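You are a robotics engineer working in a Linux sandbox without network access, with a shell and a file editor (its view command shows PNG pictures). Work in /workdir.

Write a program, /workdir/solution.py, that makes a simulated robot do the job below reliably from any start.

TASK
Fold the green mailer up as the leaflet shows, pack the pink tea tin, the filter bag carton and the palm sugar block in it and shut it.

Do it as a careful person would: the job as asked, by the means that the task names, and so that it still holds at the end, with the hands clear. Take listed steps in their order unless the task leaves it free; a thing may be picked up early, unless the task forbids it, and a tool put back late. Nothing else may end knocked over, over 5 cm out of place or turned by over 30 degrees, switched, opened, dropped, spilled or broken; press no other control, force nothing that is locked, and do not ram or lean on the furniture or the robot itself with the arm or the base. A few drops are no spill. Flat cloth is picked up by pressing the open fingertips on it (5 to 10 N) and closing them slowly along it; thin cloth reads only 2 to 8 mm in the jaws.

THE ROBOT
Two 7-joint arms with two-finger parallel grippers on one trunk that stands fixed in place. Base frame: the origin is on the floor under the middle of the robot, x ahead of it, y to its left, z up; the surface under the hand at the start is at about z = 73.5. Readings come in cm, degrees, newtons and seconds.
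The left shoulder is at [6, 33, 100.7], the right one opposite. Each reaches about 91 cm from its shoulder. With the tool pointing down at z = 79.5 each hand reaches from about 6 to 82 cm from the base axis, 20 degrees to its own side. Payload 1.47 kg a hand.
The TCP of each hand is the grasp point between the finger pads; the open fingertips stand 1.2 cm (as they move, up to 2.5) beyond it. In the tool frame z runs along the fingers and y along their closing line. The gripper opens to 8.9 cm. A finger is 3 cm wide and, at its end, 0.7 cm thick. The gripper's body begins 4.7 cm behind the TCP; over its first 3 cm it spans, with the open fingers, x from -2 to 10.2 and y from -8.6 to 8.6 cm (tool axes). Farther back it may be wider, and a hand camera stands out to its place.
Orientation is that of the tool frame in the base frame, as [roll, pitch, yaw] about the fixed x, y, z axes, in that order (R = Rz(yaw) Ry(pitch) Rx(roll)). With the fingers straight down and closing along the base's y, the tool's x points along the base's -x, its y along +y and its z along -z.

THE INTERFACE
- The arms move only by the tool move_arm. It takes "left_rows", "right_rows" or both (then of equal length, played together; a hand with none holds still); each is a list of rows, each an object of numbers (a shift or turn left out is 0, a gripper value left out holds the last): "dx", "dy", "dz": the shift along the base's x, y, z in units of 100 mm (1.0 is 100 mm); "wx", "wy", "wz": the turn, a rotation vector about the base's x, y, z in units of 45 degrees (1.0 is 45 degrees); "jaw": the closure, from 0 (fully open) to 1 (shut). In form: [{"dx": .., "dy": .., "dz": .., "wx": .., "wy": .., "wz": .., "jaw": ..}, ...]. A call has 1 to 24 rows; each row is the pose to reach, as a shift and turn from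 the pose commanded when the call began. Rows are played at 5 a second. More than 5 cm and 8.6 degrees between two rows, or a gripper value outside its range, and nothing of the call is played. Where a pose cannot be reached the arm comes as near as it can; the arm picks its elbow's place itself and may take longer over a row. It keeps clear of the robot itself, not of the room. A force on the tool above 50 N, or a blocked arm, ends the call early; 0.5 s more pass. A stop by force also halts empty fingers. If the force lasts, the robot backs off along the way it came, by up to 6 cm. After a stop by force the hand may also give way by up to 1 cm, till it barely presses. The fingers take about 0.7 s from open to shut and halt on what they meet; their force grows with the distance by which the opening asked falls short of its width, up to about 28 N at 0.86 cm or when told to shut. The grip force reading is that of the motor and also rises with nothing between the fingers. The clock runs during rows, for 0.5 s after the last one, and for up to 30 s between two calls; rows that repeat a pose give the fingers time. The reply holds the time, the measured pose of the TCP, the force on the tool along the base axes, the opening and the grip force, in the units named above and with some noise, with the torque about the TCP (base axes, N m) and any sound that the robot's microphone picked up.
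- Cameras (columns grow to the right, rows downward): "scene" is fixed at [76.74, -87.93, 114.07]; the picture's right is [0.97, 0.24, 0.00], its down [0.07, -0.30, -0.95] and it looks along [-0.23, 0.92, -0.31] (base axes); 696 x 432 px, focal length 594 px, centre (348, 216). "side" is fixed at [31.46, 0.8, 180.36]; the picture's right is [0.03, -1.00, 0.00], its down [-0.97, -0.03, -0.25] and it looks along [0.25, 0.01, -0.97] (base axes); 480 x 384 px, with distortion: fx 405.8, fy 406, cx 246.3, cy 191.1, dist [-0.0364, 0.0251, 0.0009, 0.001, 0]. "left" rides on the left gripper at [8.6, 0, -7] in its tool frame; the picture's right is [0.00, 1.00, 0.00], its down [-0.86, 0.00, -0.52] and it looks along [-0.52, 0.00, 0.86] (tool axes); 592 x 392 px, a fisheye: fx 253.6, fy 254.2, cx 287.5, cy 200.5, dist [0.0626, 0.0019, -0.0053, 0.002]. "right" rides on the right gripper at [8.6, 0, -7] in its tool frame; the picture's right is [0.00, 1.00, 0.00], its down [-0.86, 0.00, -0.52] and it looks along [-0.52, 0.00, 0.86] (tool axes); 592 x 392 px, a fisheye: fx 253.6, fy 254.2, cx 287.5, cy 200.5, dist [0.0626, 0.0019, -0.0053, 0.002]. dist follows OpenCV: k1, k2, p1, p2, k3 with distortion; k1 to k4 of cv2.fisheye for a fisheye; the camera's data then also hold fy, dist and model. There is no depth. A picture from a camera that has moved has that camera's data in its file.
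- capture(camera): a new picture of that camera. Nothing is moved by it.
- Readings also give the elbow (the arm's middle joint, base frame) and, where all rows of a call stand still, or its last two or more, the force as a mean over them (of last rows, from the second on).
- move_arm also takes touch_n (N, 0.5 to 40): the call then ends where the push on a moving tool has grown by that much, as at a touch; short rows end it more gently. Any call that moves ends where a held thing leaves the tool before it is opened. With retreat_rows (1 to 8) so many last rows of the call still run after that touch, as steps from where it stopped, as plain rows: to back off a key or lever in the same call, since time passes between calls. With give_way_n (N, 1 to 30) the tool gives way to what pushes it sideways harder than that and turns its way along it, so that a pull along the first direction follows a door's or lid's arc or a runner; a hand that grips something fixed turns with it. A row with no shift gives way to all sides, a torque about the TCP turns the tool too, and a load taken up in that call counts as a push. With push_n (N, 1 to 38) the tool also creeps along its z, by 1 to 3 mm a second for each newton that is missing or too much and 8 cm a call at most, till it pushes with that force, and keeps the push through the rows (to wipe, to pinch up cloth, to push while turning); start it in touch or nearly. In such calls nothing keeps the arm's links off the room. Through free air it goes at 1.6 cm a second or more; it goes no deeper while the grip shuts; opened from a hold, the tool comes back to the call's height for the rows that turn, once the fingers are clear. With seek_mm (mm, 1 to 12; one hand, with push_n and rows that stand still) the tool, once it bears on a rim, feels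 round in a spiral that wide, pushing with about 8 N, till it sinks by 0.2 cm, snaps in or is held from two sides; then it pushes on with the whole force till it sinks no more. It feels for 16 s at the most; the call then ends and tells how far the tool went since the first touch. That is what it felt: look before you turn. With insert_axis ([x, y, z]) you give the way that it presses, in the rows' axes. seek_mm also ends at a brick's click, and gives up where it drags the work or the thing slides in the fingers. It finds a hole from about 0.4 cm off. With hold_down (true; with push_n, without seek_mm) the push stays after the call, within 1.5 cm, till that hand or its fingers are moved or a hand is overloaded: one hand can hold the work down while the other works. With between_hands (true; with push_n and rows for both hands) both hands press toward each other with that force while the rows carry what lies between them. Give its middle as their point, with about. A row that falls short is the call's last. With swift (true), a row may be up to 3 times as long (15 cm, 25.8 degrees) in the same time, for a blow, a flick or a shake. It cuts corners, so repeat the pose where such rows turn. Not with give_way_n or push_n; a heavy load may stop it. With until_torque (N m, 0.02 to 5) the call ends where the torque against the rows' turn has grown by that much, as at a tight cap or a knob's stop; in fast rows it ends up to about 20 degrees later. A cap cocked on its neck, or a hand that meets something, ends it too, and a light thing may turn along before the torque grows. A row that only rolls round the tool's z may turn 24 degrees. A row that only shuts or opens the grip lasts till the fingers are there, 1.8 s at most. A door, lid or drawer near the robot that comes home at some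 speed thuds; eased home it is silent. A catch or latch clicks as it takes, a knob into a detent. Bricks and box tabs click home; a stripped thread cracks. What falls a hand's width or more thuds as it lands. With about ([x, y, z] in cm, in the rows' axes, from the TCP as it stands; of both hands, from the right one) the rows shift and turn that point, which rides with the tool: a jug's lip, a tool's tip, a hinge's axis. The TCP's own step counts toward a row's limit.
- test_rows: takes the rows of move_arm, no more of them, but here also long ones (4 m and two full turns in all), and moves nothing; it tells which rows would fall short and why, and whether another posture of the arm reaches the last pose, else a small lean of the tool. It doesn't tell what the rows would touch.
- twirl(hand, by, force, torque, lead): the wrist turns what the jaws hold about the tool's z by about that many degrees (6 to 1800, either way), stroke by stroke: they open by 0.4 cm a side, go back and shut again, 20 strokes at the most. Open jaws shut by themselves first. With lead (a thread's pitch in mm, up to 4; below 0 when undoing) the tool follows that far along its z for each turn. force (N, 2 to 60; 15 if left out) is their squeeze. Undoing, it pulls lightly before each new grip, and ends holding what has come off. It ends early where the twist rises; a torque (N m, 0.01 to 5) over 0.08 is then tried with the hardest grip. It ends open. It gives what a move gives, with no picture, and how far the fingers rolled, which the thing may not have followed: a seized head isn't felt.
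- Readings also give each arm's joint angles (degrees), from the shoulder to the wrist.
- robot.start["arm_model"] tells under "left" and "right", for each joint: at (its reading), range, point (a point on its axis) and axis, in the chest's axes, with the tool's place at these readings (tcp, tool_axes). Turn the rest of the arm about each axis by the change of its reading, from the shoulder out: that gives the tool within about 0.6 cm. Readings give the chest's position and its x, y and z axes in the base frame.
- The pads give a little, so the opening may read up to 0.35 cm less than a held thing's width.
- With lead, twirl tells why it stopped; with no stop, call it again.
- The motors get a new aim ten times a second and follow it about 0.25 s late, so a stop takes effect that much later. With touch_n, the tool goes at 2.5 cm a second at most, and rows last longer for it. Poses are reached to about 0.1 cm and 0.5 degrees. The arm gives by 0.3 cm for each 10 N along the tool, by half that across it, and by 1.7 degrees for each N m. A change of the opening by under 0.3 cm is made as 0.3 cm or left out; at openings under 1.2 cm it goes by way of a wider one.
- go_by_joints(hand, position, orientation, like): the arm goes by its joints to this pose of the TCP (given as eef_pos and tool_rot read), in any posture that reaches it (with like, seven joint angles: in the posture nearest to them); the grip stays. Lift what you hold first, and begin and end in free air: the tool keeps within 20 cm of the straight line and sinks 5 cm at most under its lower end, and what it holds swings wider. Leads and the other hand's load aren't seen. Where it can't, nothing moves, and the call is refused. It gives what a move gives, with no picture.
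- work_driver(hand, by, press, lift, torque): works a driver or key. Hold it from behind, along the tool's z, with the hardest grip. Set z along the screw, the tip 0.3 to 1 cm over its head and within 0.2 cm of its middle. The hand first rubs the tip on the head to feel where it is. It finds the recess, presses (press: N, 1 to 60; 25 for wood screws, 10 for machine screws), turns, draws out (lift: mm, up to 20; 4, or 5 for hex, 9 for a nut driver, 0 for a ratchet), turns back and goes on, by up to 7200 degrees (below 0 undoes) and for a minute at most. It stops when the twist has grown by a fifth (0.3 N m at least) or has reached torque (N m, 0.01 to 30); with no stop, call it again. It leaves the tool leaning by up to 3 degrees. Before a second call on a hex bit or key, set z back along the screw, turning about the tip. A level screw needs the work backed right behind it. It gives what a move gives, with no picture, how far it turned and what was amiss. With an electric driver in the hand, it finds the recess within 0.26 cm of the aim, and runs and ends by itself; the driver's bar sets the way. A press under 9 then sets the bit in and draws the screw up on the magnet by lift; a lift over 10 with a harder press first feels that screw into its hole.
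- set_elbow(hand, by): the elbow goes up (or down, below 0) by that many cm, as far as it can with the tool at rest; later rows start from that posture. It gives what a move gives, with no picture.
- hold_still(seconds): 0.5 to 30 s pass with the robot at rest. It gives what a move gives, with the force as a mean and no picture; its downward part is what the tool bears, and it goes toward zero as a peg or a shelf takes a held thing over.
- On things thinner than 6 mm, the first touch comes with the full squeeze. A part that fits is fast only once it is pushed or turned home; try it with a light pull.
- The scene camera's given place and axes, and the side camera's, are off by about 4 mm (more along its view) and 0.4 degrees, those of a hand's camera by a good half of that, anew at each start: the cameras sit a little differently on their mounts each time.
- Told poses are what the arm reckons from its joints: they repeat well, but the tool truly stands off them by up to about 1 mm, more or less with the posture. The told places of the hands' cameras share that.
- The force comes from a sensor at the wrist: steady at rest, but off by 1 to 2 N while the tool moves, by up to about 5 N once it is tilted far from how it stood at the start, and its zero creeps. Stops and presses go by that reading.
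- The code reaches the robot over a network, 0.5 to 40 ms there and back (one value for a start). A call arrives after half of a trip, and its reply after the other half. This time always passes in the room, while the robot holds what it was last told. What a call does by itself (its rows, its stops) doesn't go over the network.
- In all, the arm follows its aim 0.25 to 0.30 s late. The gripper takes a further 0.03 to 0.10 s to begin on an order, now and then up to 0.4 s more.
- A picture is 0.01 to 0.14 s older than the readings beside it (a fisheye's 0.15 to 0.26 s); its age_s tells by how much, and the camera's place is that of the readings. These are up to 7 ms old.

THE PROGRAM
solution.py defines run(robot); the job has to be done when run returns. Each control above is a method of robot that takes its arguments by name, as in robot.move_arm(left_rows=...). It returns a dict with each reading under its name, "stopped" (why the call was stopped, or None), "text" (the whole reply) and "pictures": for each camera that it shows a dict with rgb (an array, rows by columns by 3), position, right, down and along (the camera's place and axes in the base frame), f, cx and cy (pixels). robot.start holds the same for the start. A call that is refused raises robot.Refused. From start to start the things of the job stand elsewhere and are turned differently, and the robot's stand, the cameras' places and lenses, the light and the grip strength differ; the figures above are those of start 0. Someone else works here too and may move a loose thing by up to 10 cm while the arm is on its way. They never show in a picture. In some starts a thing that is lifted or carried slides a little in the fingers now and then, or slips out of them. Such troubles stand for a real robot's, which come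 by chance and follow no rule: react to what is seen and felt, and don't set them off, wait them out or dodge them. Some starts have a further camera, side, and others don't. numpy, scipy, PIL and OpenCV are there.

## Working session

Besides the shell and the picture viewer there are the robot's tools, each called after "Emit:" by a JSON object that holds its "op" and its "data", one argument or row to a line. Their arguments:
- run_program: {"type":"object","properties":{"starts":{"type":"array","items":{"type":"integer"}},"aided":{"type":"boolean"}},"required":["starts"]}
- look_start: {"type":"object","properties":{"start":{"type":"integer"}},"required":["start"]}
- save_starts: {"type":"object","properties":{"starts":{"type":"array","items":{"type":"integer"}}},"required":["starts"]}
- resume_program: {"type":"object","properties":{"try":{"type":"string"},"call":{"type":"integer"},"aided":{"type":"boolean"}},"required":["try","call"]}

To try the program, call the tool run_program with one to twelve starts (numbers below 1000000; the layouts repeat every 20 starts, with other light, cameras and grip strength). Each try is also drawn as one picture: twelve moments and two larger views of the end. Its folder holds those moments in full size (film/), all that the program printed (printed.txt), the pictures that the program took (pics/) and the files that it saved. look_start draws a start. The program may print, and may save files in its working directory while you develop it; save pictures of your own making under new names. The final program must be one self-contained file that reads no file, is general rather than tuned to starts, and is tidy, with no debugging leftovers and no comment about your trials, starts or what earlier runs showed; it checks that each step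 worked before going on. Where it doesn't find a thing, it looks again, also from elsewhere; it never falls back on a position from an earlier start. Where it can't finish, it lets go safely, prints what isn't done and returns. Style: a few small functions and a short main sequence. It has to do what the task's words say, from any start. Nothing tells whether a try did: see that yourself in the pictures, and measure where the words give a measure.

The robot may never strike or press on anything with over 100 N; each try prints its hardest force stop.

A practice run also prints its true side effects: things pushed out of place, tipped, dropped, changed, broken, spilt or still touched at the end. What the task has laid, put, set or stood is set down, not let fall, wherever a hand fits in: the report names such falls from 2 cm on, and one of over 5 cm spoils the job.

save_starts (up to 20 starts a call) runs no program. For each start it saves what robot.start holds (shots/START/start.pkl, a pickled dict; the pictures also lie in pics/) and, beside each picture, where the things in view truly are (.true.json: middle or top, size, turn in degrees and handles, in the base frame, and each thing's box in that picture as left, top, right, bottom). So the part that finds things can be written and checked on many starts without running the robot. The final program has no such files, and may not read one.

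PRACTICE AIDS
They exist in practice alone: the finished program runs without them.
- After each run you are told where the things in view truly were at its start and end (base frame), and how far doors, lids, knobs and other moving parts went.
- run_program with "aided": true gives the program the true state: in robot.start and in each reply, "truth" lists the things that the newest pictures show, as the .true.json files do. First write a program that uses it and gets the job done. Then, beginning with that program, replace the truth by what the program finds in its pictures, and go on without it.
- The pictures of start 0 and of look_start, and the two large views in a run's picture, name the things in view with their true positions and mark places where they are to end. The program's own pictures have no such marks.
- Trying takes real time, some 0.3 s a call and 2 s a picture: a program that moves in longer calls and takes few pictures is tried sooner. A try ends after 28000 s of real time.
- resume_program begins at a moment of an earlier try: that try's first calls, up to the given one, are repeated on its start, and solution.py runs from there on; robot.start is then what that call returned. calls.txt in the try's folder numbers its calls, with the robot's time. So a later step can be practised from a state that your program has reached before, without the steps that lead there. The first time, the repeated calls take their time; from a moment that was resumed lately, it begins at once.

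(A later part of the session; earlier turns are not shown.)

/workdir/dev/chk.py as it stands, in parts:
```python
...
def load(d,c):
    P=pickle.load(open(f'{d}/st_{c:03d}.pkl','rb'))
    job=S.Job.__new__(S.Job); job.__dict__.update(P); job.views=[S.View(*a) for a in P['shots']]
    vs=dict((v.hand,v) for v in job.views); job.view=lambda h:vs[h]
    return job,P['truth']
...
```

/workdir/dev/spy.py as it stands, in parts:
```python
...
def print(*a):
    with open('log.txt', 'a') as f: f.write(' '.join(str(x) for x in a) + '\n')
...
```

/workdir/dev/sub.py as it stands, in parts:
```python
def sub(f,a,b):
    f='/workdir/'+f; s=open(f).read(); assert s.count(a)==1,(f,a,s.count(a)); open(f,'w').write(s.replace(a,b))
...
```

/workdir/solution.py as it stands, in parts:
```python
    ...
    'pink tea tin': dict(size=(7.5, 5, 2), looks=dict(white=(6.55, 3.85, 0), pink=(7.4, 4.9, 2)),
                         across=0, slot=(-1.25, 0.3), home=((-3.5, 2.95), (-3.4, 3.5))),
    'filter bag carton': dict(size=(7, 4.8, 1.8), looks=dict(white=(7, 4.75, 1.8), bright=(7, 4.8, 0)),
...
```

```bash
cd /workdir; for s in 213 219 224 206 210 215; do echo == $s; grep -n "TROUBLE\|^   f \|   push\|   drag\|step make_room" runs/125_start$s/log.txt | cut -c1-175; grep "  goods" runs/125_start$s/log.txt | tail -1; done
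```

```text
== 213
43:   push -1.4,-0.1 > -3.4,3.0 | pi[-1.3,0.3 1 z0.3-2.3] box[48.1, 15.2],-90.0
46:   drag -3.4,0.1 > -3.4,3.0 0 | pi[-3.4,0.2 1 z0.3-2.3] box[48.1, 15.2],-90.0
59:   push -1.3,-2.3 > -3.7,-2.3 | pi[-3.7,2.9 0 z0.3-2.3] fi[-1.3,-2.2 0 z0.3-2.1] box[48.3, 15.2],-89.0
82:step make_room  True #320
  goods pi[-3.7,2.9 0 z0.3-2.3] fi[-3.6,-2.2 0 z0.3-2.1] pa[3.2,-1.6 1 z0.3-2.1] box[48.4, 15.3],-89.0
== 219
5:   TROUBLE 12 stopped in row 4 (left hand): the force on the tool passed its limit at 50 N (the readings are  < push_blank:633 line_up:665 calibrate:674
50:   push -1.4,0.4 > -3.4,3.0 | pi[-1.4,0.5 1 z0.3-2.3] pa[19.3,19.4 -14 z0.9-2.7] box[47.9, 17.0],-90.0
53:   drag -4.1,0.1 > -3.5,3.0 0 | pi[-4.1,0.4 1 z0.3-2.3] pa[19.5,18.9 -15 z0.9-2.7] box[48.1, 16.9],-89.0
56:   drag -3.6,2.4 > -3.5,3.0 1 | pi[-3.7,2.7 0 z0.3-2.3] pa[19.5,18.6 -15 z0.9-2.7] box[48.4, 16.9],-89.0
69:   push -1.3,-2.3 > -3.7,-2.3 | pi[-3.9,3.0 0 z0.3-2.3] fi[-1.4,-2.3 1 z0.3-2.1] pa[19.5,18.6 -15 z0.9-2.7] box[48.5, 16.9],-89.0
87:   drag -3.9,3.0 > -3.5,3.0 1 | pi[-3.8,3.0 0 z0.3-2.3] fi[-3.5,-2.3 1 z0.3-2.1] pa[3.1,-1.7 1 z0.3-2.1] box[48.6, 17.1],-89.0
95:step make_room  True #370
  goods pi[-3.4,2.8 1 z0.3-2.3] fi[-3.6,-2.3 1 z0.3-2.1] pa[3.1,-1.7 1 z0.3-2.1] box[48.7, 17.1],-89.0
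== 224
45:   push -1.3,0.0 > -3.4,3.0 | pi[-1.3,0.3 1 z0.3-2.3] box[48.0, 17.0],-90.0
48:   drag -3.5,-0.0 > -3.5,3.0 -1 | pi[-3.5,0.3 1 z0.3-2.3] box[48.1, 17.0],-89.0
61:   push -1.4,-2.4 > -3.7,-2.4 | pi[-3.9,2.9 0 z0.3-2.3] fi[-1.4,-2.1 0 z0.3-2.1] box[48.2, 17.0],-89.0
79:   drag -3.9,2.6 > -3.5,2.6 0 | pi[-3.8,3.0 0 z0.3-2.3] fi[-3.7,-2.0 0 z0.3-2.1] pa[2.9,-1.3 1 z0.3-2.1] box[48.2, 17.1],-89.0
87:step make_room  True #345
  goods pi[-3.4,2.7 1 z0.3-2.3] fi[-3.6,-2.2 1 z0.3-2.1] pa[2.9,-1.3 1 z0.3-2.1] box[48.5, 17.2],-90.0
== 206
43:   push -1.3,0.0 > -3.4,3.0 | pi[-1.3,0.4 0 z0.3-2.3] box[50.3, 14.5],-90.0
46:   drag -3.4,-0.0 > -3.4,3.0 -1 | pi[-3.4,0.3 1 z0.3-2.3] box[50.5, 14.4],-90.0
49:   drag -3.4,2.4 > -3.4,3.0 0 | pi[-3.5,2.8 0 z0.3-2.3] box[50.8, 14.5],-90.0
52:   drag -3.4,2.4 > -3.4,3.0 0 | pi[-3.5,2.7 0 z0.3-2.3] box[51.2, 14.6],-90.0
55:   drag -3.5,2.4 > -3.5,3.0 0 | pi[-3.5,2.8 0 z0.3-2.3] box[51.6, 14.7],-90.0
68:   push -1.1,-2.4 > -3.7,-2.4 | pi[-3.7,2.9 0 z0.3-2.3] fi[-1.2,-2.3 0 z0.3-2.1] box[50.4, 14.5],-90.0
91:step make_room  True #351
  goods pi[-3.8,2.9 0 z0.3-2.3] fi[-3.7,-2.3 0 z0.3-2.1] pa[2.9,-1.4 0 z0.3-2.1] box[50.5, 14.7],-90.0
== 210
47:   push -1.4,-0.0 > -3.4,3.0 | pi[-1.3,0.4 0 z0.3-2.3] box[47.9, 17.2],-90.0
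50:   drag -3.8,-0.1 > -3.5,3.0 0 | pi[-3.7,0.3 0 z0.3-2.3] box[47.9, 17.2],-90.0
61:   TROUBLE 281 the filter bag carton has slipped from the fingers < put:1087 pack:1162
73:   push -1.3,-2.3 > -3.7,-2.3 | pi[-3.7,3.0 0 z0.3-2.3] fi[-1.3,-2.3 0 z0.3-2.1] box[48.1, 17.2],-90.0
96:step make_room  True #378
  goods pi[-3.7,3.0 0 z0.3-2.3] fi[-3.6,-2.4 0 z0.3-2.1] pa[3.2,-1.5 1 z0.3-2.1] box[48.2, 17.4],-90.0
== 215
47:   push -1.2,-0.1 > -3.4,3.0 | pi[-1.2,0.3 0 z0.3-2.3] box[47.9, 17.0],-90.0
50:   drag -4.3,0.0 > -3.5,3.0 0 | pi[-4.2,0.3 1 z0.3-2.3] box[47.9, 17.0],-90.0
63:   push -1.3,-2.3 > -3.7,-2.3 | pi[-3.8,3.0 0 z0.3-2.3] fi[-1.3,-2.2 0 z0.3-2.1] box[48.0, 17.0],-90.0
81:   drag -3.9,2.9 > -3.5,2.9 0 | pi[-3.8,3.0 0 z0.3-2.3] fi[-3.7,-2.2 0 z0.3-2.1] pa[3.0,-1.3 1 z0.3-2.1] box[48.1, 17.1],-90.0
89:step make_room  True #354
  goods pi[-3.6,2.9 0 z0.3-2.3] fi[-3.7,-2.2 0 z0.3-2.1] pa[3.0,-1.4 0 z0.3-2.1] box[48.2, 17.2],-90.0
```

```bash
cd /workdir; head -14 runs/125_start219/log.txt | cut -c1-260; echo; head -8 runs/124_start219/log.txt | cut -c1-200; sed -n '9,16p' runs/125_start219/calls.txt | cut -c1-260; cat src/d_cage.py
```

```text
#5 12s overview [41.6,22.2,-40.1] q0.94 err[0.13,0.20 -0.1]
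room {'near': 27.5, 'far': 83.0, 'board': 4.0, 'middle': [64.9, -11.4], 'spare': [46.0, -20.0]}
step survey  True #5
#10 19s confirm [41.3,22.1,-40.1] q0.93 err[-0.07,-0.08 -0.1]
   TROUBLE 12 stopped in row 4 (left hand): the force on the tool passed its limit at 50 N (the readings are  < push_blank:633 line_up:665 calibrate:674
calibrate: a move fell short: stopped in row 4 (left hand): the force on the tool passed its limit at 50 N (the readings are from after the stop); the commanded pose is now the measured one
#15 23s stop L[-15.20,8.36,0.01] F[-0.0,-0.6,0.1] R[16.49,-4.86,0.02] F[0.2,-0.2,0.4]
#23 34s overview [43.7,21.9,-37.6] q0.93 err[0.08,-0.10 -0.6]
#28 41s confirm [43.6,22.0,-37.6] q0.94 err[-0.10,-0.06 -0.6]
#36 56s overview [45.3,20.4,-14.1] q0.93 err[0.12,0.10 -0.1]
#41 64s confirm [45.0,20.4,-14.3] q0.88 err[-0.24,0.08 -0.3]
#49 77s overview [52.0,21.9,0.8] q0.97 err[0.17,-0.16 -0.2]
cal 0.99 err[-0.04,-0.05 -0.1]
step calibrate  True #63

#5 12s overview [41.6,22.2,-40.1] q0.94 err[0.13,0.21 -0.1]
room {'near': 27.5, 'far': 83.0, 'board': 4.0, 'middle': [64.9, -11.4], 'spare': [46.0, -20.0]}
step survey  True #5
#10 20s confirm [41.3,22.1,-40.1] q0.92 err[-0.07,-0.10 -0.1]
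#18 34s overview [46.2,20.7,-16.6] q0.93 err[0.13,0.01 -0.6]
#23 43s confirm [45.8,20.8,-16.7] q0.93 err[-0.28,0.02 -0.7]
#31 57s overview [52.1,21.8,-0.7] q0.97 err[0.10,-0.17 0.3]
cal 1.0 err[-0.05,-0.02 0.4]
9 19.1 s capture
10 19.1 s capture
11 21.9 s move_arm
12 23.0 s move_arm
13 23.0 s capture
14 23.0 s capture
15 23.0 s capture
16 24.6 s move_arm
# ---------------------------------------------------------------- lining up the flat blank

FLAT = np.c_[np.vstack([panel[3] for panel in PANELS.values()]), np.zeros(sum(len(panel[3]) for panel in PANELS.values()))]
MIDDLE = np.array([0, 6.5])
CAGES = [np.array(pair)[::order] * [side, 1] for side in (-1, 1) for order in (-1, 1)
         for pair in ([(14.3, 5.9), (-14.3, -5.9)], [(8.2, 22.85), (-14.3, -5.9)])]
NEW_GRIP = 40


def step_costs(arms, room, frames):
    """What it costs to steer the blank through a grid of frames, for each pair of corners that the two hands can take.

    Crowding the board, the leaflet, the robot or the table's edge is dear. Crossed or overstretched arms are barred.
    """
    def spread(points):
        return np.array([turned(points, yaw) for yaw in frames[0, 0, :, 2]])
    low, high, middle = (frames[..., :2] + part for part in (spread(FLAT).min(1), spread(FLAT).max(1), spread(MIDDLE)))
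    crowding = np.max([room['board'] + 2 - low[..., 1], high[..., 0] + 1.5 - room['far'], 19 - low[..., 0], room['near'] + 12 - middle[..., 0]], 0)
    costs = []
    for corners in CAGES:
        tips = np.array([frames[..., :2] + spread(corner + np.sign(corner) * 1.2) for corner in corners])
        left, right = (np.linspace(arms.shoulder[hand], tip, 10, dtype=np.float32) @ np.complex64([1, 1j]) for hand, tip in zip(HANDS, tips))
        reach, apart = np.abs([left[-1] - left[0], right[-1] - right[0]]), np.min([np.abs(point - right).min(0) for point in left], 0)
        cost = 1 + 10 * crowding.clip(0) ** 2 + (reach.max(0) - 67).clip(0) + (room['near'] + 1 - tips[..., 0].min(0)).clip(0)
        costs.append(np.where((reach.min(0) > 24) & (reach.max(0) < 70) & (apart > 18), cost, np.inf))
    return np.array(costs, np.float32)


def plan_stroke(arms, room, goal):
    """The corners for the two hands and the frames of the first stroke on the cheapest way of the blank to the goal; or None."""
    cell, at = np.array([1.5, 1.5, 4]), np.array([16, 16, 47])
    frames = arms.frame[:3] + (np.moveaxis(np.indices(2 * at + 1), 0, -1) - at) * cell
    miss = wrap(frames - goal[:3]) / cell
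    costs = step_costs(arms, room, frames) + np.float32(np.linalg.norm(miss, axis=-1) / 50)
    to_go = np.where(np.abs(miss).max(-1) <= 0.5, costs, np.inf)
    for _ in range(120):
        to_go = np.minimum(to_go, costs + np.minimum(minimum_filter(to_go, (1, 3, 3, 3)), to_go.min(0) + NEW_GRIP))
    cage, way = to_go[:, at[0], at[1], at[2]].argmin(), []
    to_go, around = np.pad(to_go[cage], (0, 1), constant_values=np.inf), np.array(list(np.ndindex(3, 3, 3))) - 1
    if np.isinf(to_go[tuple(at)]):
        return None
    while not way or to_go[tuple(at)] < to_go[way[-1]]:
        way.append(tuple(at))
        at = min(at + around, key=lambda near: to_go[tuple(near)])
    stroke = [frames[spot] - miss[spot] * cell * (np.abs(miss[spot]).max() <= 0.5) for spot in way]
    return CAGES[cage], [np.r_[frame, arms.frame[3]] for frame in stroke if abs(frame[2] - arms.frame[2]) < 100]


def overview(job, shift=0, unsure=()):
    """Parks the hands high on their own sides of the table, with the cameras looking inward, and finds the mailer."""
    job.rise(*HANDS)
    for hand, y, heading in zip(HANDS, (34, -20), (90, -90)):
        pose = to_frame(np.array([50 + abs(shift), y + shift, 0, heading, 0, 0, 0]), job.frame)
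        job.enter(hand, *pose[[0, 1, 3]], z=38)
    job.locate(*HANDS, unsure=unsure, anywhere=True)


def survey(job):
    """Finds the blank, the table's edge, the leaflet and the board."""
    if not job.views:
        overview(job)
    job.room = map_table(job.views, job.state())
    if not job.room:
        raise Trouble('the order board is not seen')


def push_blank(job, corners, frames):
    """Sets a closed gripper into each of two opposite inner corners of the blank and steers it through the frames."""
    snug, loose, midway = {}, {}, frames[len(frames) // 2]
    for hand, corner, aside in zip(HANDS, corners, (55, -55)):
        heading = 90 * round((bearing(turned(corner, midway[2]) + midway[:2] - job.shoulder[hand]) + aside - midway[2]) / 90)
        tip = corner + np.sign(corner) * ((1.75, 0.85) if heading % 180 == 0 else (0.85, 1.75))
        snug[hand], loose[hand] = (np.r_[tip + np.sign(corner) * room, -0.08, heading, 0, 0, 0] for room in (0, 0.8))
        job.enter(hand, *loose[hand][[0, 1, 3]], z=22)
    job.move({hand: [but(loose[hand], z=10), but(loose[hand], z=3)] for hand in HANDS})
    job.confirm(*HANDS)
    job.move({hand: [but(loose[hand], z=1), loose[hand], loose[hand], snug[hand]] for hand in HANDS}, step=1)
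    job.move({hand: [job.within(frame, snug[hand]) for frame in frames[1:]] for hand in HANDS}, step=1.5)
    job.frame = frames[-1]
    job.move({hand: [snug[hand], but((snug[hand] + loose[hand]) / 2, z=1), but(loose[hand], z=3)] for hand in HANDS}, step=1)


def draw_nearer(job):
    """Presses on the blank and draws it toward the robot. It follows the fingers about half of the way."""
    if to_base(np.r_[MIDDLE, np.zeros(5)], job.frame)[0] < job.room['near'] + 16:
        raise Trouble('the hands cannot reach two corners of the blank')
    start = np.r_[MIDDLE, CARD, 90 - job.frame[2], 0, 0, OPEN]
    end = np.r_[MIDDLE + turned([-9, 0], -job.frame[2]), start[2:]]
    job.enter('left', *start[[0, 1, 3]], z=22)
    job.go('left', but(start, dz=3), but(start, dz=0.3))
    job.go('left', start, start, start, end, end, step=1, push_n=12)
    job.go('left', but(job.aim('left'), dz=1), but(job.aim('left'), z=9), step=2)


def is_at(job, goal):
    return abs(job.frame[0] - goal[0]) < 1.6 and abs(job.frame[1] - goal[1]) < 2.5 and abs(wrap(job.frame[2] - goal[2])) < 6


def wall_place(job):
    """Where the front and back walls are raised: lid to the left, the near flap on the table."""
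    return np.array([max(min(52, job.room['far'] - 25), job.room['near'] + 21), max(job.room['board'] + 18, 10), 0, job.frame[3]])


def line_up(job):
    for _ in range(8):
        if is_at(job, wall_place(job)):
            return
        stroke = plan_stroke(job, job.room, wall_place(job))
        if stroke:
            push_blank(job, *stroke)
        else:
            draw_nearer(job)
        overview(job)
    raise Trouble('the blank does not line up')


def calibrate(job):
    """Learns how each camera sits on its hand, from views of the flat blank with the hands turned three ways."""
    line_up(job)
    job.enter('left', -3, 22, 90)
    job.enter('right', -3, -14, -90)
    views, poses = [], {hand: job.aim(hand) for hand in HANDS}
    for turn in (-100, -50, 0, 40):
        job.move({hand: [but(poses[hand], dheading=turn * sign, z=22, gap=OPEN)] * 2 for hand, sign in zip(HANDS, (1, -1))})
        views += [job.view(hand) for hand in HANDS]
    seen, share = fit(views, 'card', mailer, job.state(), {'frame': np.array([1, 1, 3, 0]), **job.play})
    if share < 0.7:
        raise Trouble('the views of the blank do not agree')
    job.frame, job.mounts, job.play = seen['frame'], {hand: seen[hand] for hand in HANDS}, {}
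```

```bash
cd /workdir; ls runs/125_start219/pics | head -40 | grep png | tr '\n' ' '; cat dev/mont.py; grep -l "push_blank" runs/1[012]*/log.txt runs/1[012]*/printed.txt 2>/dev/null | head; grep -h "calibrate:" runs/1[012]*/printed.txt | cut -c1-120 | sort | uniq -c
```

```text
000_left.png 000_right.png 000_scene.png 000_side.png 006_left.png 007_right.png 012_left.png 013_right.png 017_scene.png 018_left.png 019_right.png 028_left.png 029_right.png 034_left.png 035_right.png 044_left.png 045_right.png 050_left.png 051_right.png 060_left.png import sys
from PIL import Image, ImageDraw
def mont(files,out,cols=2,scale=1.0):
    ims=[Image.open(f).convert('RGB') for f in files]
    w=int(max(i.size[0] for i in ims)*scale);h=int(max(i.size[1] for i in ims)*scale)
    rows=(len(ims)+cols-1)//cols
    M=Image.new('RGB',(w*cols,h*rows))
    for i,im in enumerate(ims):
        im=im.resize((int(im.size[0]*scale),int(im.size[1]*scale)),Image.LANCZOS)
        ImageDraw.Draw(im).text((3,3),files[i].split('/')[-1],fill=(255,255,0))
        M.paste(im,((i%cols)*w,(i//cols)*h))
    M.save(out)
if __name__=='__main__':
    mont(sys.argv[4:],sys.argv[1],int(sys.argv[2]),float(sys.argv[3]))
runs/125_start219/log.txt
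      1 calibrate: the blank does not line up
      8 calibrate: the hands cannot reach two corners of the blank
```

```bash
cd /workdir; P=runs/125_start219/pics; python3 dev/mont.py /tmp/m.png 3 0.9 $P/012_left.png $P/013_right.png $P/000_scene.png $P/018_left.png $P/019_right.png $P/017_scene.png; python3 - <<'E'
import pickle,numpy as np
for n in (10,):
    S=pickle.load(open(f'/workdir/runs/125_start219/st_{n:03d}.pkl','rb'))
    r=S['reply']
    print({k:r[k] for k in r if k.startswith(('left','right')) and 'joint' in k or 'pos' in k or 'elbow' in k})
E
```

```text
{'left_eef_pos': [34.86, 38.91, 78.91], 'left_joint angles': [-31.3, -12.4, 22.0, 164.2, 10.3, 27.6, 31.1], 'left_elbow': [5.7, 30.49, 130.4], 'right_eef_pos': [49.7, 5.51, 79.0], 'right_joint angles': [40.5, 33.8, 1.1, 100.7, -1.0, 45.2, 82.7], 'right_elbow': [21.7, -19.51, 122.09], 'chest position': [0.02, -0.0, 100.7], "right joints allow a turn about the tool's z of": [120.0, -290.0], "left joints allow a turn about the tool's z of": [220.0, -180.0]}
```

View /tmp/m.png

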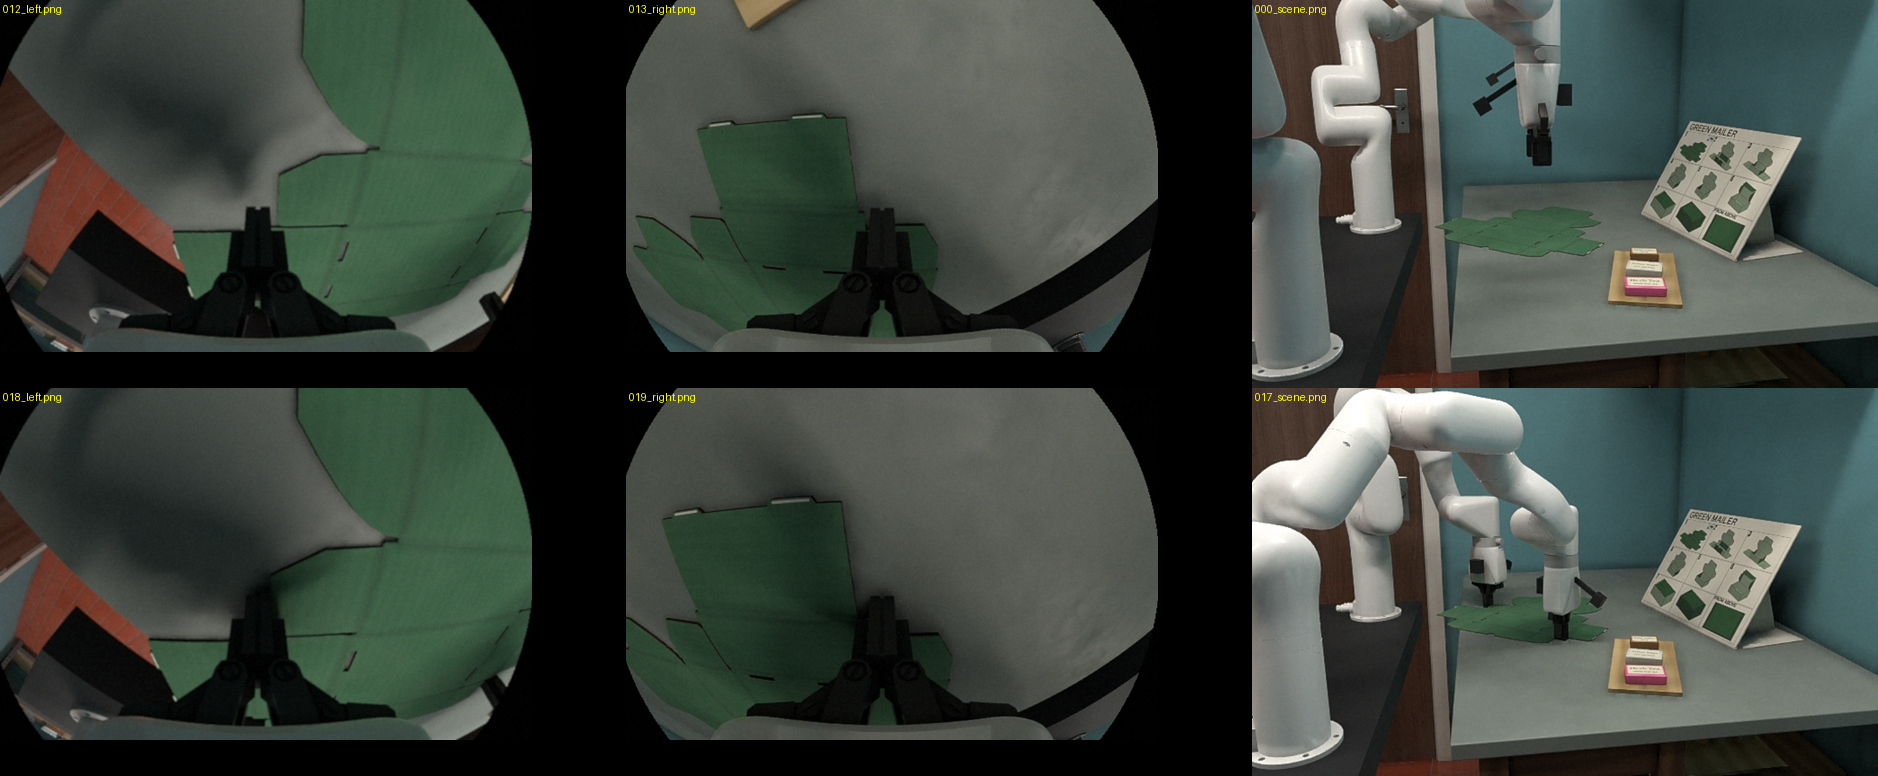

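```bash
cd /workdir; python3 - <<'E'
exec(open('dev/sub.py').read())
sub(A,"home=((-3.5, 2.95), (-3.4, 3.5))","home=((-3.5, 2.95), (-3.3, 3.5))")
E
dev/mk2.sh; wc solution.py; grep -n "open(\|pickle\|truth\|log.txt" solution.py; cat src/e_walls.py src/g_lid.py
```

```text
03:52:31
 1299  8195 65170 solution.py
# ---------------------------------------------------------------- front and back wall

def stand_by(job, left, right, unsure=()):
    """Raises both hands, brings them over the given places (u, v, heading) and looks at the mailer."""
    places, job.unsure = dict(zip(HANDS, (left, right))), unsure
    job.rise(*HANDS)
    for hand in sorted(HANDS, key=lambda hand: np.linalg.norm(job.at(hand)[:2] - places[other(hand)][:2])):
        job.enter(hand, *places[hand])
    job.locate(*HANDS, unsure=unsure)


def presser(u, v, heading):
    """Open fingers on flat card, leaning away so that the other hand has room."""
    return np.r_[u, v, CARD + 1.55 * sin(25), heading, turned([25, 0], heading), OPEN]


def under(crease, heading, angle, radius, lean):
    """The closed fingers bearing from outside on a wall that stands at an angle."""
    out = turned([1, 0], heading)
    return np.r_[crease + out * (radius * cos(angle) + 0.15 * sin(angle) + 1.55 * cos(lean)),
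                 0.15 + radius * sin(angle) - 0.15 * cos(angle) - 1.55 * sin(lean), heading, out * lean, 0]


def lean_on_edge(job, hand, point, heading, force, gap=0):
    """Feels the table beside an edge of the flat card, then presses the fingers' side against the edge."""
    out = turned([1, 0], heading)
    pose = np.r_[point + out * 2.5, 4, heading, 0, 0, gap]
    job.go(hand, pose, but(pose, z=0.6))
    job.go(hand, but(pose, z=-0.6), step=0.2, touch_n=2)
    floor = job.at(hand)[2]
    job.go(hand, *[but(pose, z=floor + 0.12)] * 2)
    if job.go(hand, np.r_[point + out * 0.5, floor + 0.12, pose[3:]], step=0.15, touch_n=2):
        raise Trouble('the edge of the card is not felt')
    pose = np.r_[job.at(hand)[:2] + out * 0.1, floor - 0.03, pose[3:]]
    job.go(hand, pose)
    missing = force
    for _ in range(5):
        pose[:2] -= out * missing / 13
        job.go(hand, pose, pose, pose, step=0.4)
        missing = force - job.force(hand)[:2] @ out
        if missing < 0.07 * force:
            break
    return pose


def check_fold(job, name, least, held=False):
    """Makes sure that a panel is seen folded by at least that angle."""
    job.locate(*HANDS, unsure=[name], held=held)
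    if job.seen[name] < least:
        raise Trouble(f'the {name} panel is not folded')


def check_flap(job, name, angle):
    """Makes sure that a flap of the lid no longer sticks out. Its exact angle does not show against the green behind it."""
    check_fold(job, name, 10, held=True)
    job.folds[name] = angle


def raise_front(job):
    """Lifts the front wall's edge by friction, gets under it and bends it well past upright, as it springs back."""
    if job.folds.get('front', 0) < 20:
        line_up(job)
    stand_by(job, (-2.5, 14, 90), (-2.5, -16, -90), unsure=['front'])
    job.move({'left': [[-2.5, 6, 12, 90, 0, 25, OPEN]], 'right': [[-2.5, -17, 14, -90, 0, 0, 0]]})
    job.hold('left', presser(-2.5, 2.7, 90), 25)
    job.confirm('right')
    if job.seen['front'] < 20:
        pose, angles = lean_on_edge(job, 'right', np.array([-2.5, -12.2]), -90, 15.5), np.arange(4, 69, 4)
        ease = np.interp(angles, [20, 45, 70], [0, 0.2, 0.5])
        job.go('right', *[but(pose, dv=6.3 * (1 - cos(a)) - e, dz=6.3 * sin(a) + 0.05 - 0.7 * e) for a, e in zip(angles, ease)])
        job.go('right', but(job.aim('right'), dv=-1.2, dz=0.7), but(job.aim('right'), dv=-6), step=1)
        job.folds['front'] = 33
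        check_fold(job, 'front', 18, held=True)
    arc = [under(np.array([-2.5, -5.9]), -90, a, np.interp(a, [90, 130], [4.3, 5.2]), 25)
           for a in (*np.linspace(25, 140, 11), 146, 152, 157, 135, 120, 105, 97, 90, 83, 70)]
    job.go('right', but(arc[0], dv=-3.5), *arc[:10])
    job.go('right', *arc[10:14], step=0.2)
    job.wait(5)
    job.go('right', *arc[14:], but(arc[-1], dv=-3, dz=6))
    job.unhold('left')
    job.folds.update({'front': 90, 'left front ear': -20, 'right front ear': -20})
    job.rise(*HANDS)
    check_fold(job, 'front', 80)


def pry_lid(job):
    """Lifts the tuck's edge a little by friction with one finger, then slips the other finger under it as a ramp."""
    pose = but(lean_on_edge(job, 'left', np.array([-3.2, 29.5]), 96, 5, gap=3), dv=-0.3, dz=3.7)
    job.go('left', pose, step=0.6)
    corner = pose[:3] + [*turned([-1.55, 2.1], 96), 0]
    dipped = swung(pose, [0, 20, 0], corner)
    ramp = swung(dipped, [-30, 0, 0], corner)
    job.go('left', dipped, ramp, swung(ramp, -10 * np.array([0, sin(30), cos(30)]), corner), turn=5)


def raise_back(job):
    """Does the same with the back wall, which is lifted by way of the lid."""
    slide(job, wall_place(job))
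    stand_by(job, (-5, 28, 96), (-18, -2, 180), unsure=['back'])
    job.move({'left': [[-3.5, 34, 14, 96, 0, 0, 3]], 'right': [but(presser(-17.5, 0, 180), dz=9)]})
    job.confirm(*HANDS)
    job.hold('right', presser(-17.5, 0, 180), 22)
    job.confirm('left')
    job.folds.setdefault('lid', 0)
    crease = np.array([-3, 5.9])
    arc = [under(crease, 90, a, np.interp(a, [10, 50, 90, 105, 118, 130], [22.4, 21, 21, 15, 9, 5.2]), np.interp(a, [60, 100], [35, 25]))
           for a in (5.5, *range(10, 91, 10), 97, 105, 112, 118, 124, 130, 138, 144, 150, 155, 160)]
    if job.seen['back'] + 0.7 * job.seen.get('lid', 0) < 8:
        pry_lid(job)
    else:
        job.go('left', but(arc[0], dv=4, dz=5), but(arc[0], dv=3.5), arc[0])
    job.go('left', *arc[1:3])
    job.folds.update(back=12, lid=10)
    check_fold(job, 'back', 6, held=True)
    job.go('left', *arc[3:])
    job.wait(13)
    arc = [under(crease, 90, a, 5.2, 30) for a in (140, 128, 116, 108, 101, 95, 90, 85, 80)]
    job.go('left', *arc, but(arc[-1], dv=6, dz=6))
    job.unhold('right')
    job.folds.update({'back': 89, 'lid': 0, 'left back ear': -20, 'right back ear': -20})
    job.rise(*HANDS)
    check_fold(job, 'back', 80)


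# ---------------------------------------------------------------- side walls

BACK_EAR = [(19, 2, 10, 40, 0), (18, 11, 5, 40, 7), (13.6, 11, 1.7, 40, 7), (13.6, 6.9, 1.7, 40, 7), (13.5, 5, 1.7, 39, 0),
            (12.9, 3.4, 1.8, 37, -8), (10.8, 2.3, 2.3, 36, -17), (8, 2.8, 2.8, 26, -18), (6.4, 3.8, 3, 20, -20), (6.1, 4.3, 3, 18, -22)]
BACK_EAR_OUT = [(6.6, 3.5, 3, 20, -20), (8, 2.6, 3, 22, -18), (9.8, 2.2, 3, 22, -18), (11.5, 2, 3, 22, -16), (12.5, 0, 8, 20, -8)]
FRONT_EAR = [(13.6, -10.8, 8, 8, 0)] + [(u, v, 2.3, 8, 0) for u, v in (
    (13.6, -10.8), (14, -6.5), (13.6, -4), (12.2, -2.4), (9.6, -1.9), (7.8, -2.2), (6.8, -2.9))]
FRONT_EAR_OUT = [(7.8, -2.2, 2.3, 8, 0), (9.6, -1.9, 2.3, 8, 0), (11.5, -1.9, 2.3, 8, 0), (13, -2, 8, 8, 0)]
ROLL_OVER = [(19.9, 4.8, 25, -15), (18.2, 7, 20, -20), (15.2, 9, 12, -25), (12, 10, 5), (9.8, 9.9, 3), (7.7, 9.6), (6, 8.9), (4.9, 8.3)]
ROLL_ASTRIDE = [(5.5, 8.2, 2.2), (6.5, 8.2, 4.4), (7.4, 8.2, 6.2), (8.05, 8.1, 7.2), (8.05, 7, 7.2)]
ROLL_AGAIN = [(19, 10, 35, 6), (19, 6.6, 35, 6), (7.1, 6.6, 35, 6), (6.9, 5.8, 0, 5.3), (7.1, 4.6, 0, 5)]
ROLL_DOWN = [(8, 6.2, 6.8), (7.45, 5.8, 5.2), (7.5, 4.6, 4.9), (7.5, 3.2, 4.8), (7.5, 1.8, 4.7)]


def grip_front(job, hand, pose):
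    """Takes the upright front wall between the jaws."""
    job.holder, pose = hand, but(pose, gap=4)
    job.go(hand, but(pose, z=12, dv=-1), but(pose, z=9, dv=-1))
    job.confirm(*HANDS)
    job.go(hand, but(pose, z=7.5, dv=-1), but(pose, dv=-0.6), but(pose, gap=0), but(pose, gap=0))
    job.sync(hand)


def let_go(job, hand):
    job.sync(hand)
    pose = but(job.at(hand), gap=3.5)
    job.go(hand, pose, pose, but(pose, z=10))


def steady(job, hand):
    """Holds the mailer by its front wall, leaning out of the other hand's way."""
    grip_front(job, hand, sided(hand, [4, -6, 3.2, 0, 25, 0, 0]))
    job.locate(*HANDS, held=True)


def slide(job, goal):
    """Slides the mailer by its front wall: away from the board first, then round, then home."""
    if is_at(job, goal):
        return
    overview(job)
    job.enter('left', -3, -8, 0)
    grip_front(job, 'left', [-3, -6, 3.2, 0, 0, 0, 0])
    held, start = but(job.at('left'), dz=0.1), job.frame
    aside = np.r_[start[0], max(start[1], goal[1]), goal[2] + wrap(start[2] - goal[2]), start[3]]
    frames = [*np.linspace(aside, np.r_[min(start[0], goal[0]), aside[1], goal[2:]], 12), goal]
    job.go('left', *[job.within(frame, held) for frame in frames], step=2.5)
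    job.frame = goal
    let_go(job, 'left')


def side_place(job):
    """Where the sides are rolled: lid away from the robot, the right flap clear of the board."""
    room = job.room
    return np.array([max(min(48, room['far'] - 18), room['near'] + 8), max(room['board'] + 28, 15), -90, job.frame[3]])


def fold_ear(job, hand, way_in, seconds, way_out):
    """Sweeps an ear round, well past square, with the closed fingers low, where the wall behind it does not give."""
    way_in, way_out = ([[u, v, z, 0, *lean, 0] for u, v, z, *lean in way] for way in (way_in, way_out))
    job.work(hand, *way_in[:3])
    job.work(hand, *way_in[3:], step=2.5)
    job.wait(seconds)
    job.work(hand, *way_out, step=2)


def right_back_wall(job, hand):
    """Pushes the back wall upright again, from behind the wing, so that its ear lies low enough for the roll."""
    arc = [[12, 5.9 + 14 * cos(a) + 1.7 / sin(a), 14 * sin(a), 90, 45, 0, 0] for a in (62, 70, 78, 84, 89, 93, 93, 91, 88, 85, 81, 77)]
    job.work(hand, [19, 0, 12, 90, 45, 0, 0], but(arc[0], du=7), *arc, but(arc[-1], du=7), [21, 0, 12, 45, 30, 0, 0])


def on_side(u, z, lean_u=0, lean_v=-28, gap=0):
    """A pose at the middle of the right side wall, with the jaws across it and the wrist leaning away from the lid."""
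    return np.array([u, 0, z, 90, lean_u, lean_v, gap])


def fold_inner(job, hand, path):
    if not job.work(hand, *[on_side(u, z, gap=gap) for u, z, gap in path], step=0.7, touch_n=25):
        raise Trouble('the inner wall does not go down')


def roll_side(job, hand):
    """Gets under the side flap while the other hand tips the box, and rolls it over the ears."""
    side, held = 1 if hand == 'right' else -1, job.aim(other(hand))
    u, z = turned([held[0] + 9.3 * side, held[2]], 7.5 * side)
    over, beside, below, lifting = (sided(hand, on_side(*point, 30, -10)) for point in ((25.5, 7), (25, 1.3), (21.7, 1.4), (21.1, 2.6)))
    job.move({hand: [over, beside], other(hand): [held, but(held, u=u - 9.3 * side, z=z, dlean_u=-7.5 * side)]})
    job.go(hand, below, step=1.5)
    job.move({hand: [lifting], other(hand): [held]}, turn=3)
    job.work(hand, *[on_side(*point) for point in ROLL_OVER], step=1.5)
    job.work(hand, *[on_side(u, z, gap=gap) for u, z, gap in ROLL_ASTRIDE], step=0.6)
    fold_inner(job, hand, ROLL_DOWN)


def gather_side(job, hand):
    """Scoops a side that has sprung half open back between the jaws."""
    path = [on_side(u, z, lean, gap=gap) for u, z, lean, gap in ROLL_AGAIN]
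    job.work(hand, path[0])
    job.work(hand, *path[1:], step=0.8, turn=4)
    fold_inner(job, hand, ROLL_DOWN[-2:])


def latch_side(job, hand):
    """Pinches the rolled wall so that its tabs find their slots, then draws and presses it down until they click home."""
    job.heard, free = '', on_side(8.97, 1.8, gap=3)
    job.work(hand, *[on_side(min(9.575 - gap / 2, 9), 2, gap=gap) for gap in (4, 3.4, 2.8, 2.3, 1.8, 1.3, 0)], step=0.06)
    job.work(hand, on_side(9, 0.5), on_side(9, 0.5), step=0.1, touch_n=24)
    job.work(hand, free, free, but(free, v=-1, z=9.5), on_side(8.8, 9), on_side(8.8, 7.7))
    job.work(hand, on_side(8.8, 6.1), on_side(8.8, 6.1), step=0.2, touch_n=26)
    job.work(hand, but(on_side(9, 10), v=-3))
    if 'click' not in job.heard:
        raise Trouble(f'the tabs of the {hand} wall did not click home')
    job.latched.update(dict.fromkeys(['front', 'back', *(f'{hand} {name}' for name in ('front ear', 'back ear', 'outer', 'top', 'inner'))], 90))


def take_sides(job, hand, place):
    """Brings the working hand over a place on its own side, and has the other one hold the front wall."""
    places = {hand: place, other(hand): (8, -7, 0)}
    stand_by(job, *[sided(h, [*places[h][:2], 0, places[h][2], 0, 0, 0])[[0, 1, 3]] for h in HANDS])
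    steady(job, other(hand))


def close_side(job, hand):
    """Folds a side's ears in, rolls the side over them and latches it."""
    if f'{hand} outer' in job.latched:
        return
    slide(job, side_place(job))
    take_sides(job, hand, (18, -4, 0))
    flat = job.folds.get(f'{hand} outer', 0) < 25
    if flat:
        fold_ear(job, hand, BACK_EAR, 4, BACK_EAR_OUT)
        fold_ear(job, hand, FRONT_EAR, 8, FRONT_EAR_OUT)
        job.folds.update({f'{hand} front ear': 88, f'{hand} back ear': 88})
    if not job.latched:
        right_back_wall(job, hand)
    job.locate(*HANDS, held=True)
    job.unsure = [f'{hand} outer']
    (roll_side if flat else gather_side)(job, hand)
    latch_side(job, hand)
    let_go(job, other(hand))

# ---------------------------------------------------------------- shutting

LID_CREASE, TUCK_CREASE, LID_LENGTH = np.array([6.0, 6.45]), np.array([6.0, 17.92]), 11.47


def tipped(pose, angle, about):
    """The pose swung forward about the line along u through the point (v, z)."""
    return swung(pose, [angle, 0, 0], np.r_[0, about])


def crease_tuck(job):
    """Grips the tuck flap and bends it forward, while the lid leans back to keep the hand upright."""
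    take_sides(job, 'right', (14, 3, 0))
    shut_jaws, open_jaws = (np.array([3, 6.15, 20.1, 0, 35, 0, gap]) for gap in (0, 5))

    def bent(pose, lid, tuck):
        return tipped(tipped(pose, tuck, TUCK_CREASE), lid, LID_CREASE)
    job.go('right', but(open_jaws, du=8 * sin(35), dz=8 * cos(35)), open_jaws, shut_jaws, shut_jaws)
    job.go('right', *[bent(shut_jaws, *angles) for angles in np.linspace((0, 0), (-35, 110), 21)[1:]])
    job.wait(4)
    job.go('right', *[bent(shut_jaws, *angles) for angles in np.linspace((-35, 110), (-8, 66), 7)])
    job.go('right', *[bent(pose, -8, 66) for pose in (open_jaws, open_jaws, but(open_jaws, du=9, dz=3))], [20, 3, 24, 10, 30, -10, 0])
    job.folds['lid'] = -7
    check_flap(job, 'tuck', 61)
    let_go(job, 'left')


def fold_wing(job, hand):
    """Sweeps a wing of the lid round, well past square."""
    take_sides(job, hand, (22, 8, 20))

    def at(angle, back=0):
        heading = np.interp(angle, [0, 70, 155], [18, -20, -62])
        pose = [*([8.2, 6] + turned([4, 0.95 + back], -angle)), 12.3, heading, *turned([55, 0], heading), 0]
        return tipped(pose, job.folds['lid'], LID_CREASE)
    job.work(hand, but(at(0, 2.5), du=5, dz=3), at(0, 2.5), *map(at, range(0, 151, 10)), at(156), at(161))
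    job.wait(5)
    job.work(hand, *map(at, (140, 125, 110, 95, 80)), but(at(80), du=5, dz=2))
    job.work(hand, [22, -5, 26, 0, 0, 0, 0])
    check_flap(job, f'{hand} wing', 88)
    let_go(job, other(hand))


def over_corner(lid, gap=8.8, lean=0, tuck=None):
    """Open jaws astride the corner of lid and tuck: one finger behind the lid, the other on the tuck if its angle is given."""
    rear = LID_CREASE + turned([0.15, LID_LENGTH - 3], lid)
    if tuck:
        chord = rear - LID_CREASE - turned([0, LID_LENGTH], lid) - turned([0.15, 3], lid + tuck)
        gap, lean = np.linalg.norm(chord), bearing(chord)
    tip = rear - turned([gap / 2, 0], lean)
    return tipped([4.5, tip[0], tip[1] + 1.55 * sin(15), 180, -15, 0, gap], lean, tip)


def shut(job):
    """Lowers the lid, curls the tuck in behind the front wall and presses the lid home."""
    stand_by(job, (-12, 2, 180), (16, -3, 0), unsure=['lid'])
    first = min(job.seen['lid'] - 10, 45)
    job.go('right', [13, -1, 13, 0, 25, 0, OPEN])
    job.confirm(*HANDS)
    job.hold('right', [10.35, 0, 6.2, 0, 25, 0, OPEN], 18)
    job.locate(*HANDS, held=True)
    arc = [over_corner(lid, lean=-10) for lid in np.linspace(first, 53, 14)]
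    job.go('left', but(arc[0], z=25), *arc, over_corner(53, 6, -20))
    job.go('left', *[over_corner(53, tuck=tuck) for tuck in (65, 77, 89, 101, 112, 123, 123, 123)])
    if not job.go('left', *[over_corner(lid, tuck=123) for lid in (56, 59, 62, 65, 68)], touch_n=8):
        raise Trouble('the tuck does not go in')
    job.go('left', over_corner(68, 6, 15), over_corner(72, 7))
    job.go('left', *[over_corner(lid, 7) for lid in (75, 78, 81, 84, 86, 88, 90, 91, 92)])
    job.wait(5)
    job.go('left', but(job.aim('left'), dz=1), but(job.aim('left'), dz=8), step=1)
    job.unhold('right')
    job.folds.update(lid=91, tuck=88)
    stand_by(job, (-14, -3, 180), (14, -3, 0), unsure=['lid'])
    job.go('left', *[[-15, -3, 16, 180, -40, 0, OPEN]] * 2)
    job.locate('left', unsure=['lid'], held=True)
    job.rise('left')
    if job.seen['lid'] < 87:
        raise Trouble('the lid is not shut')
```

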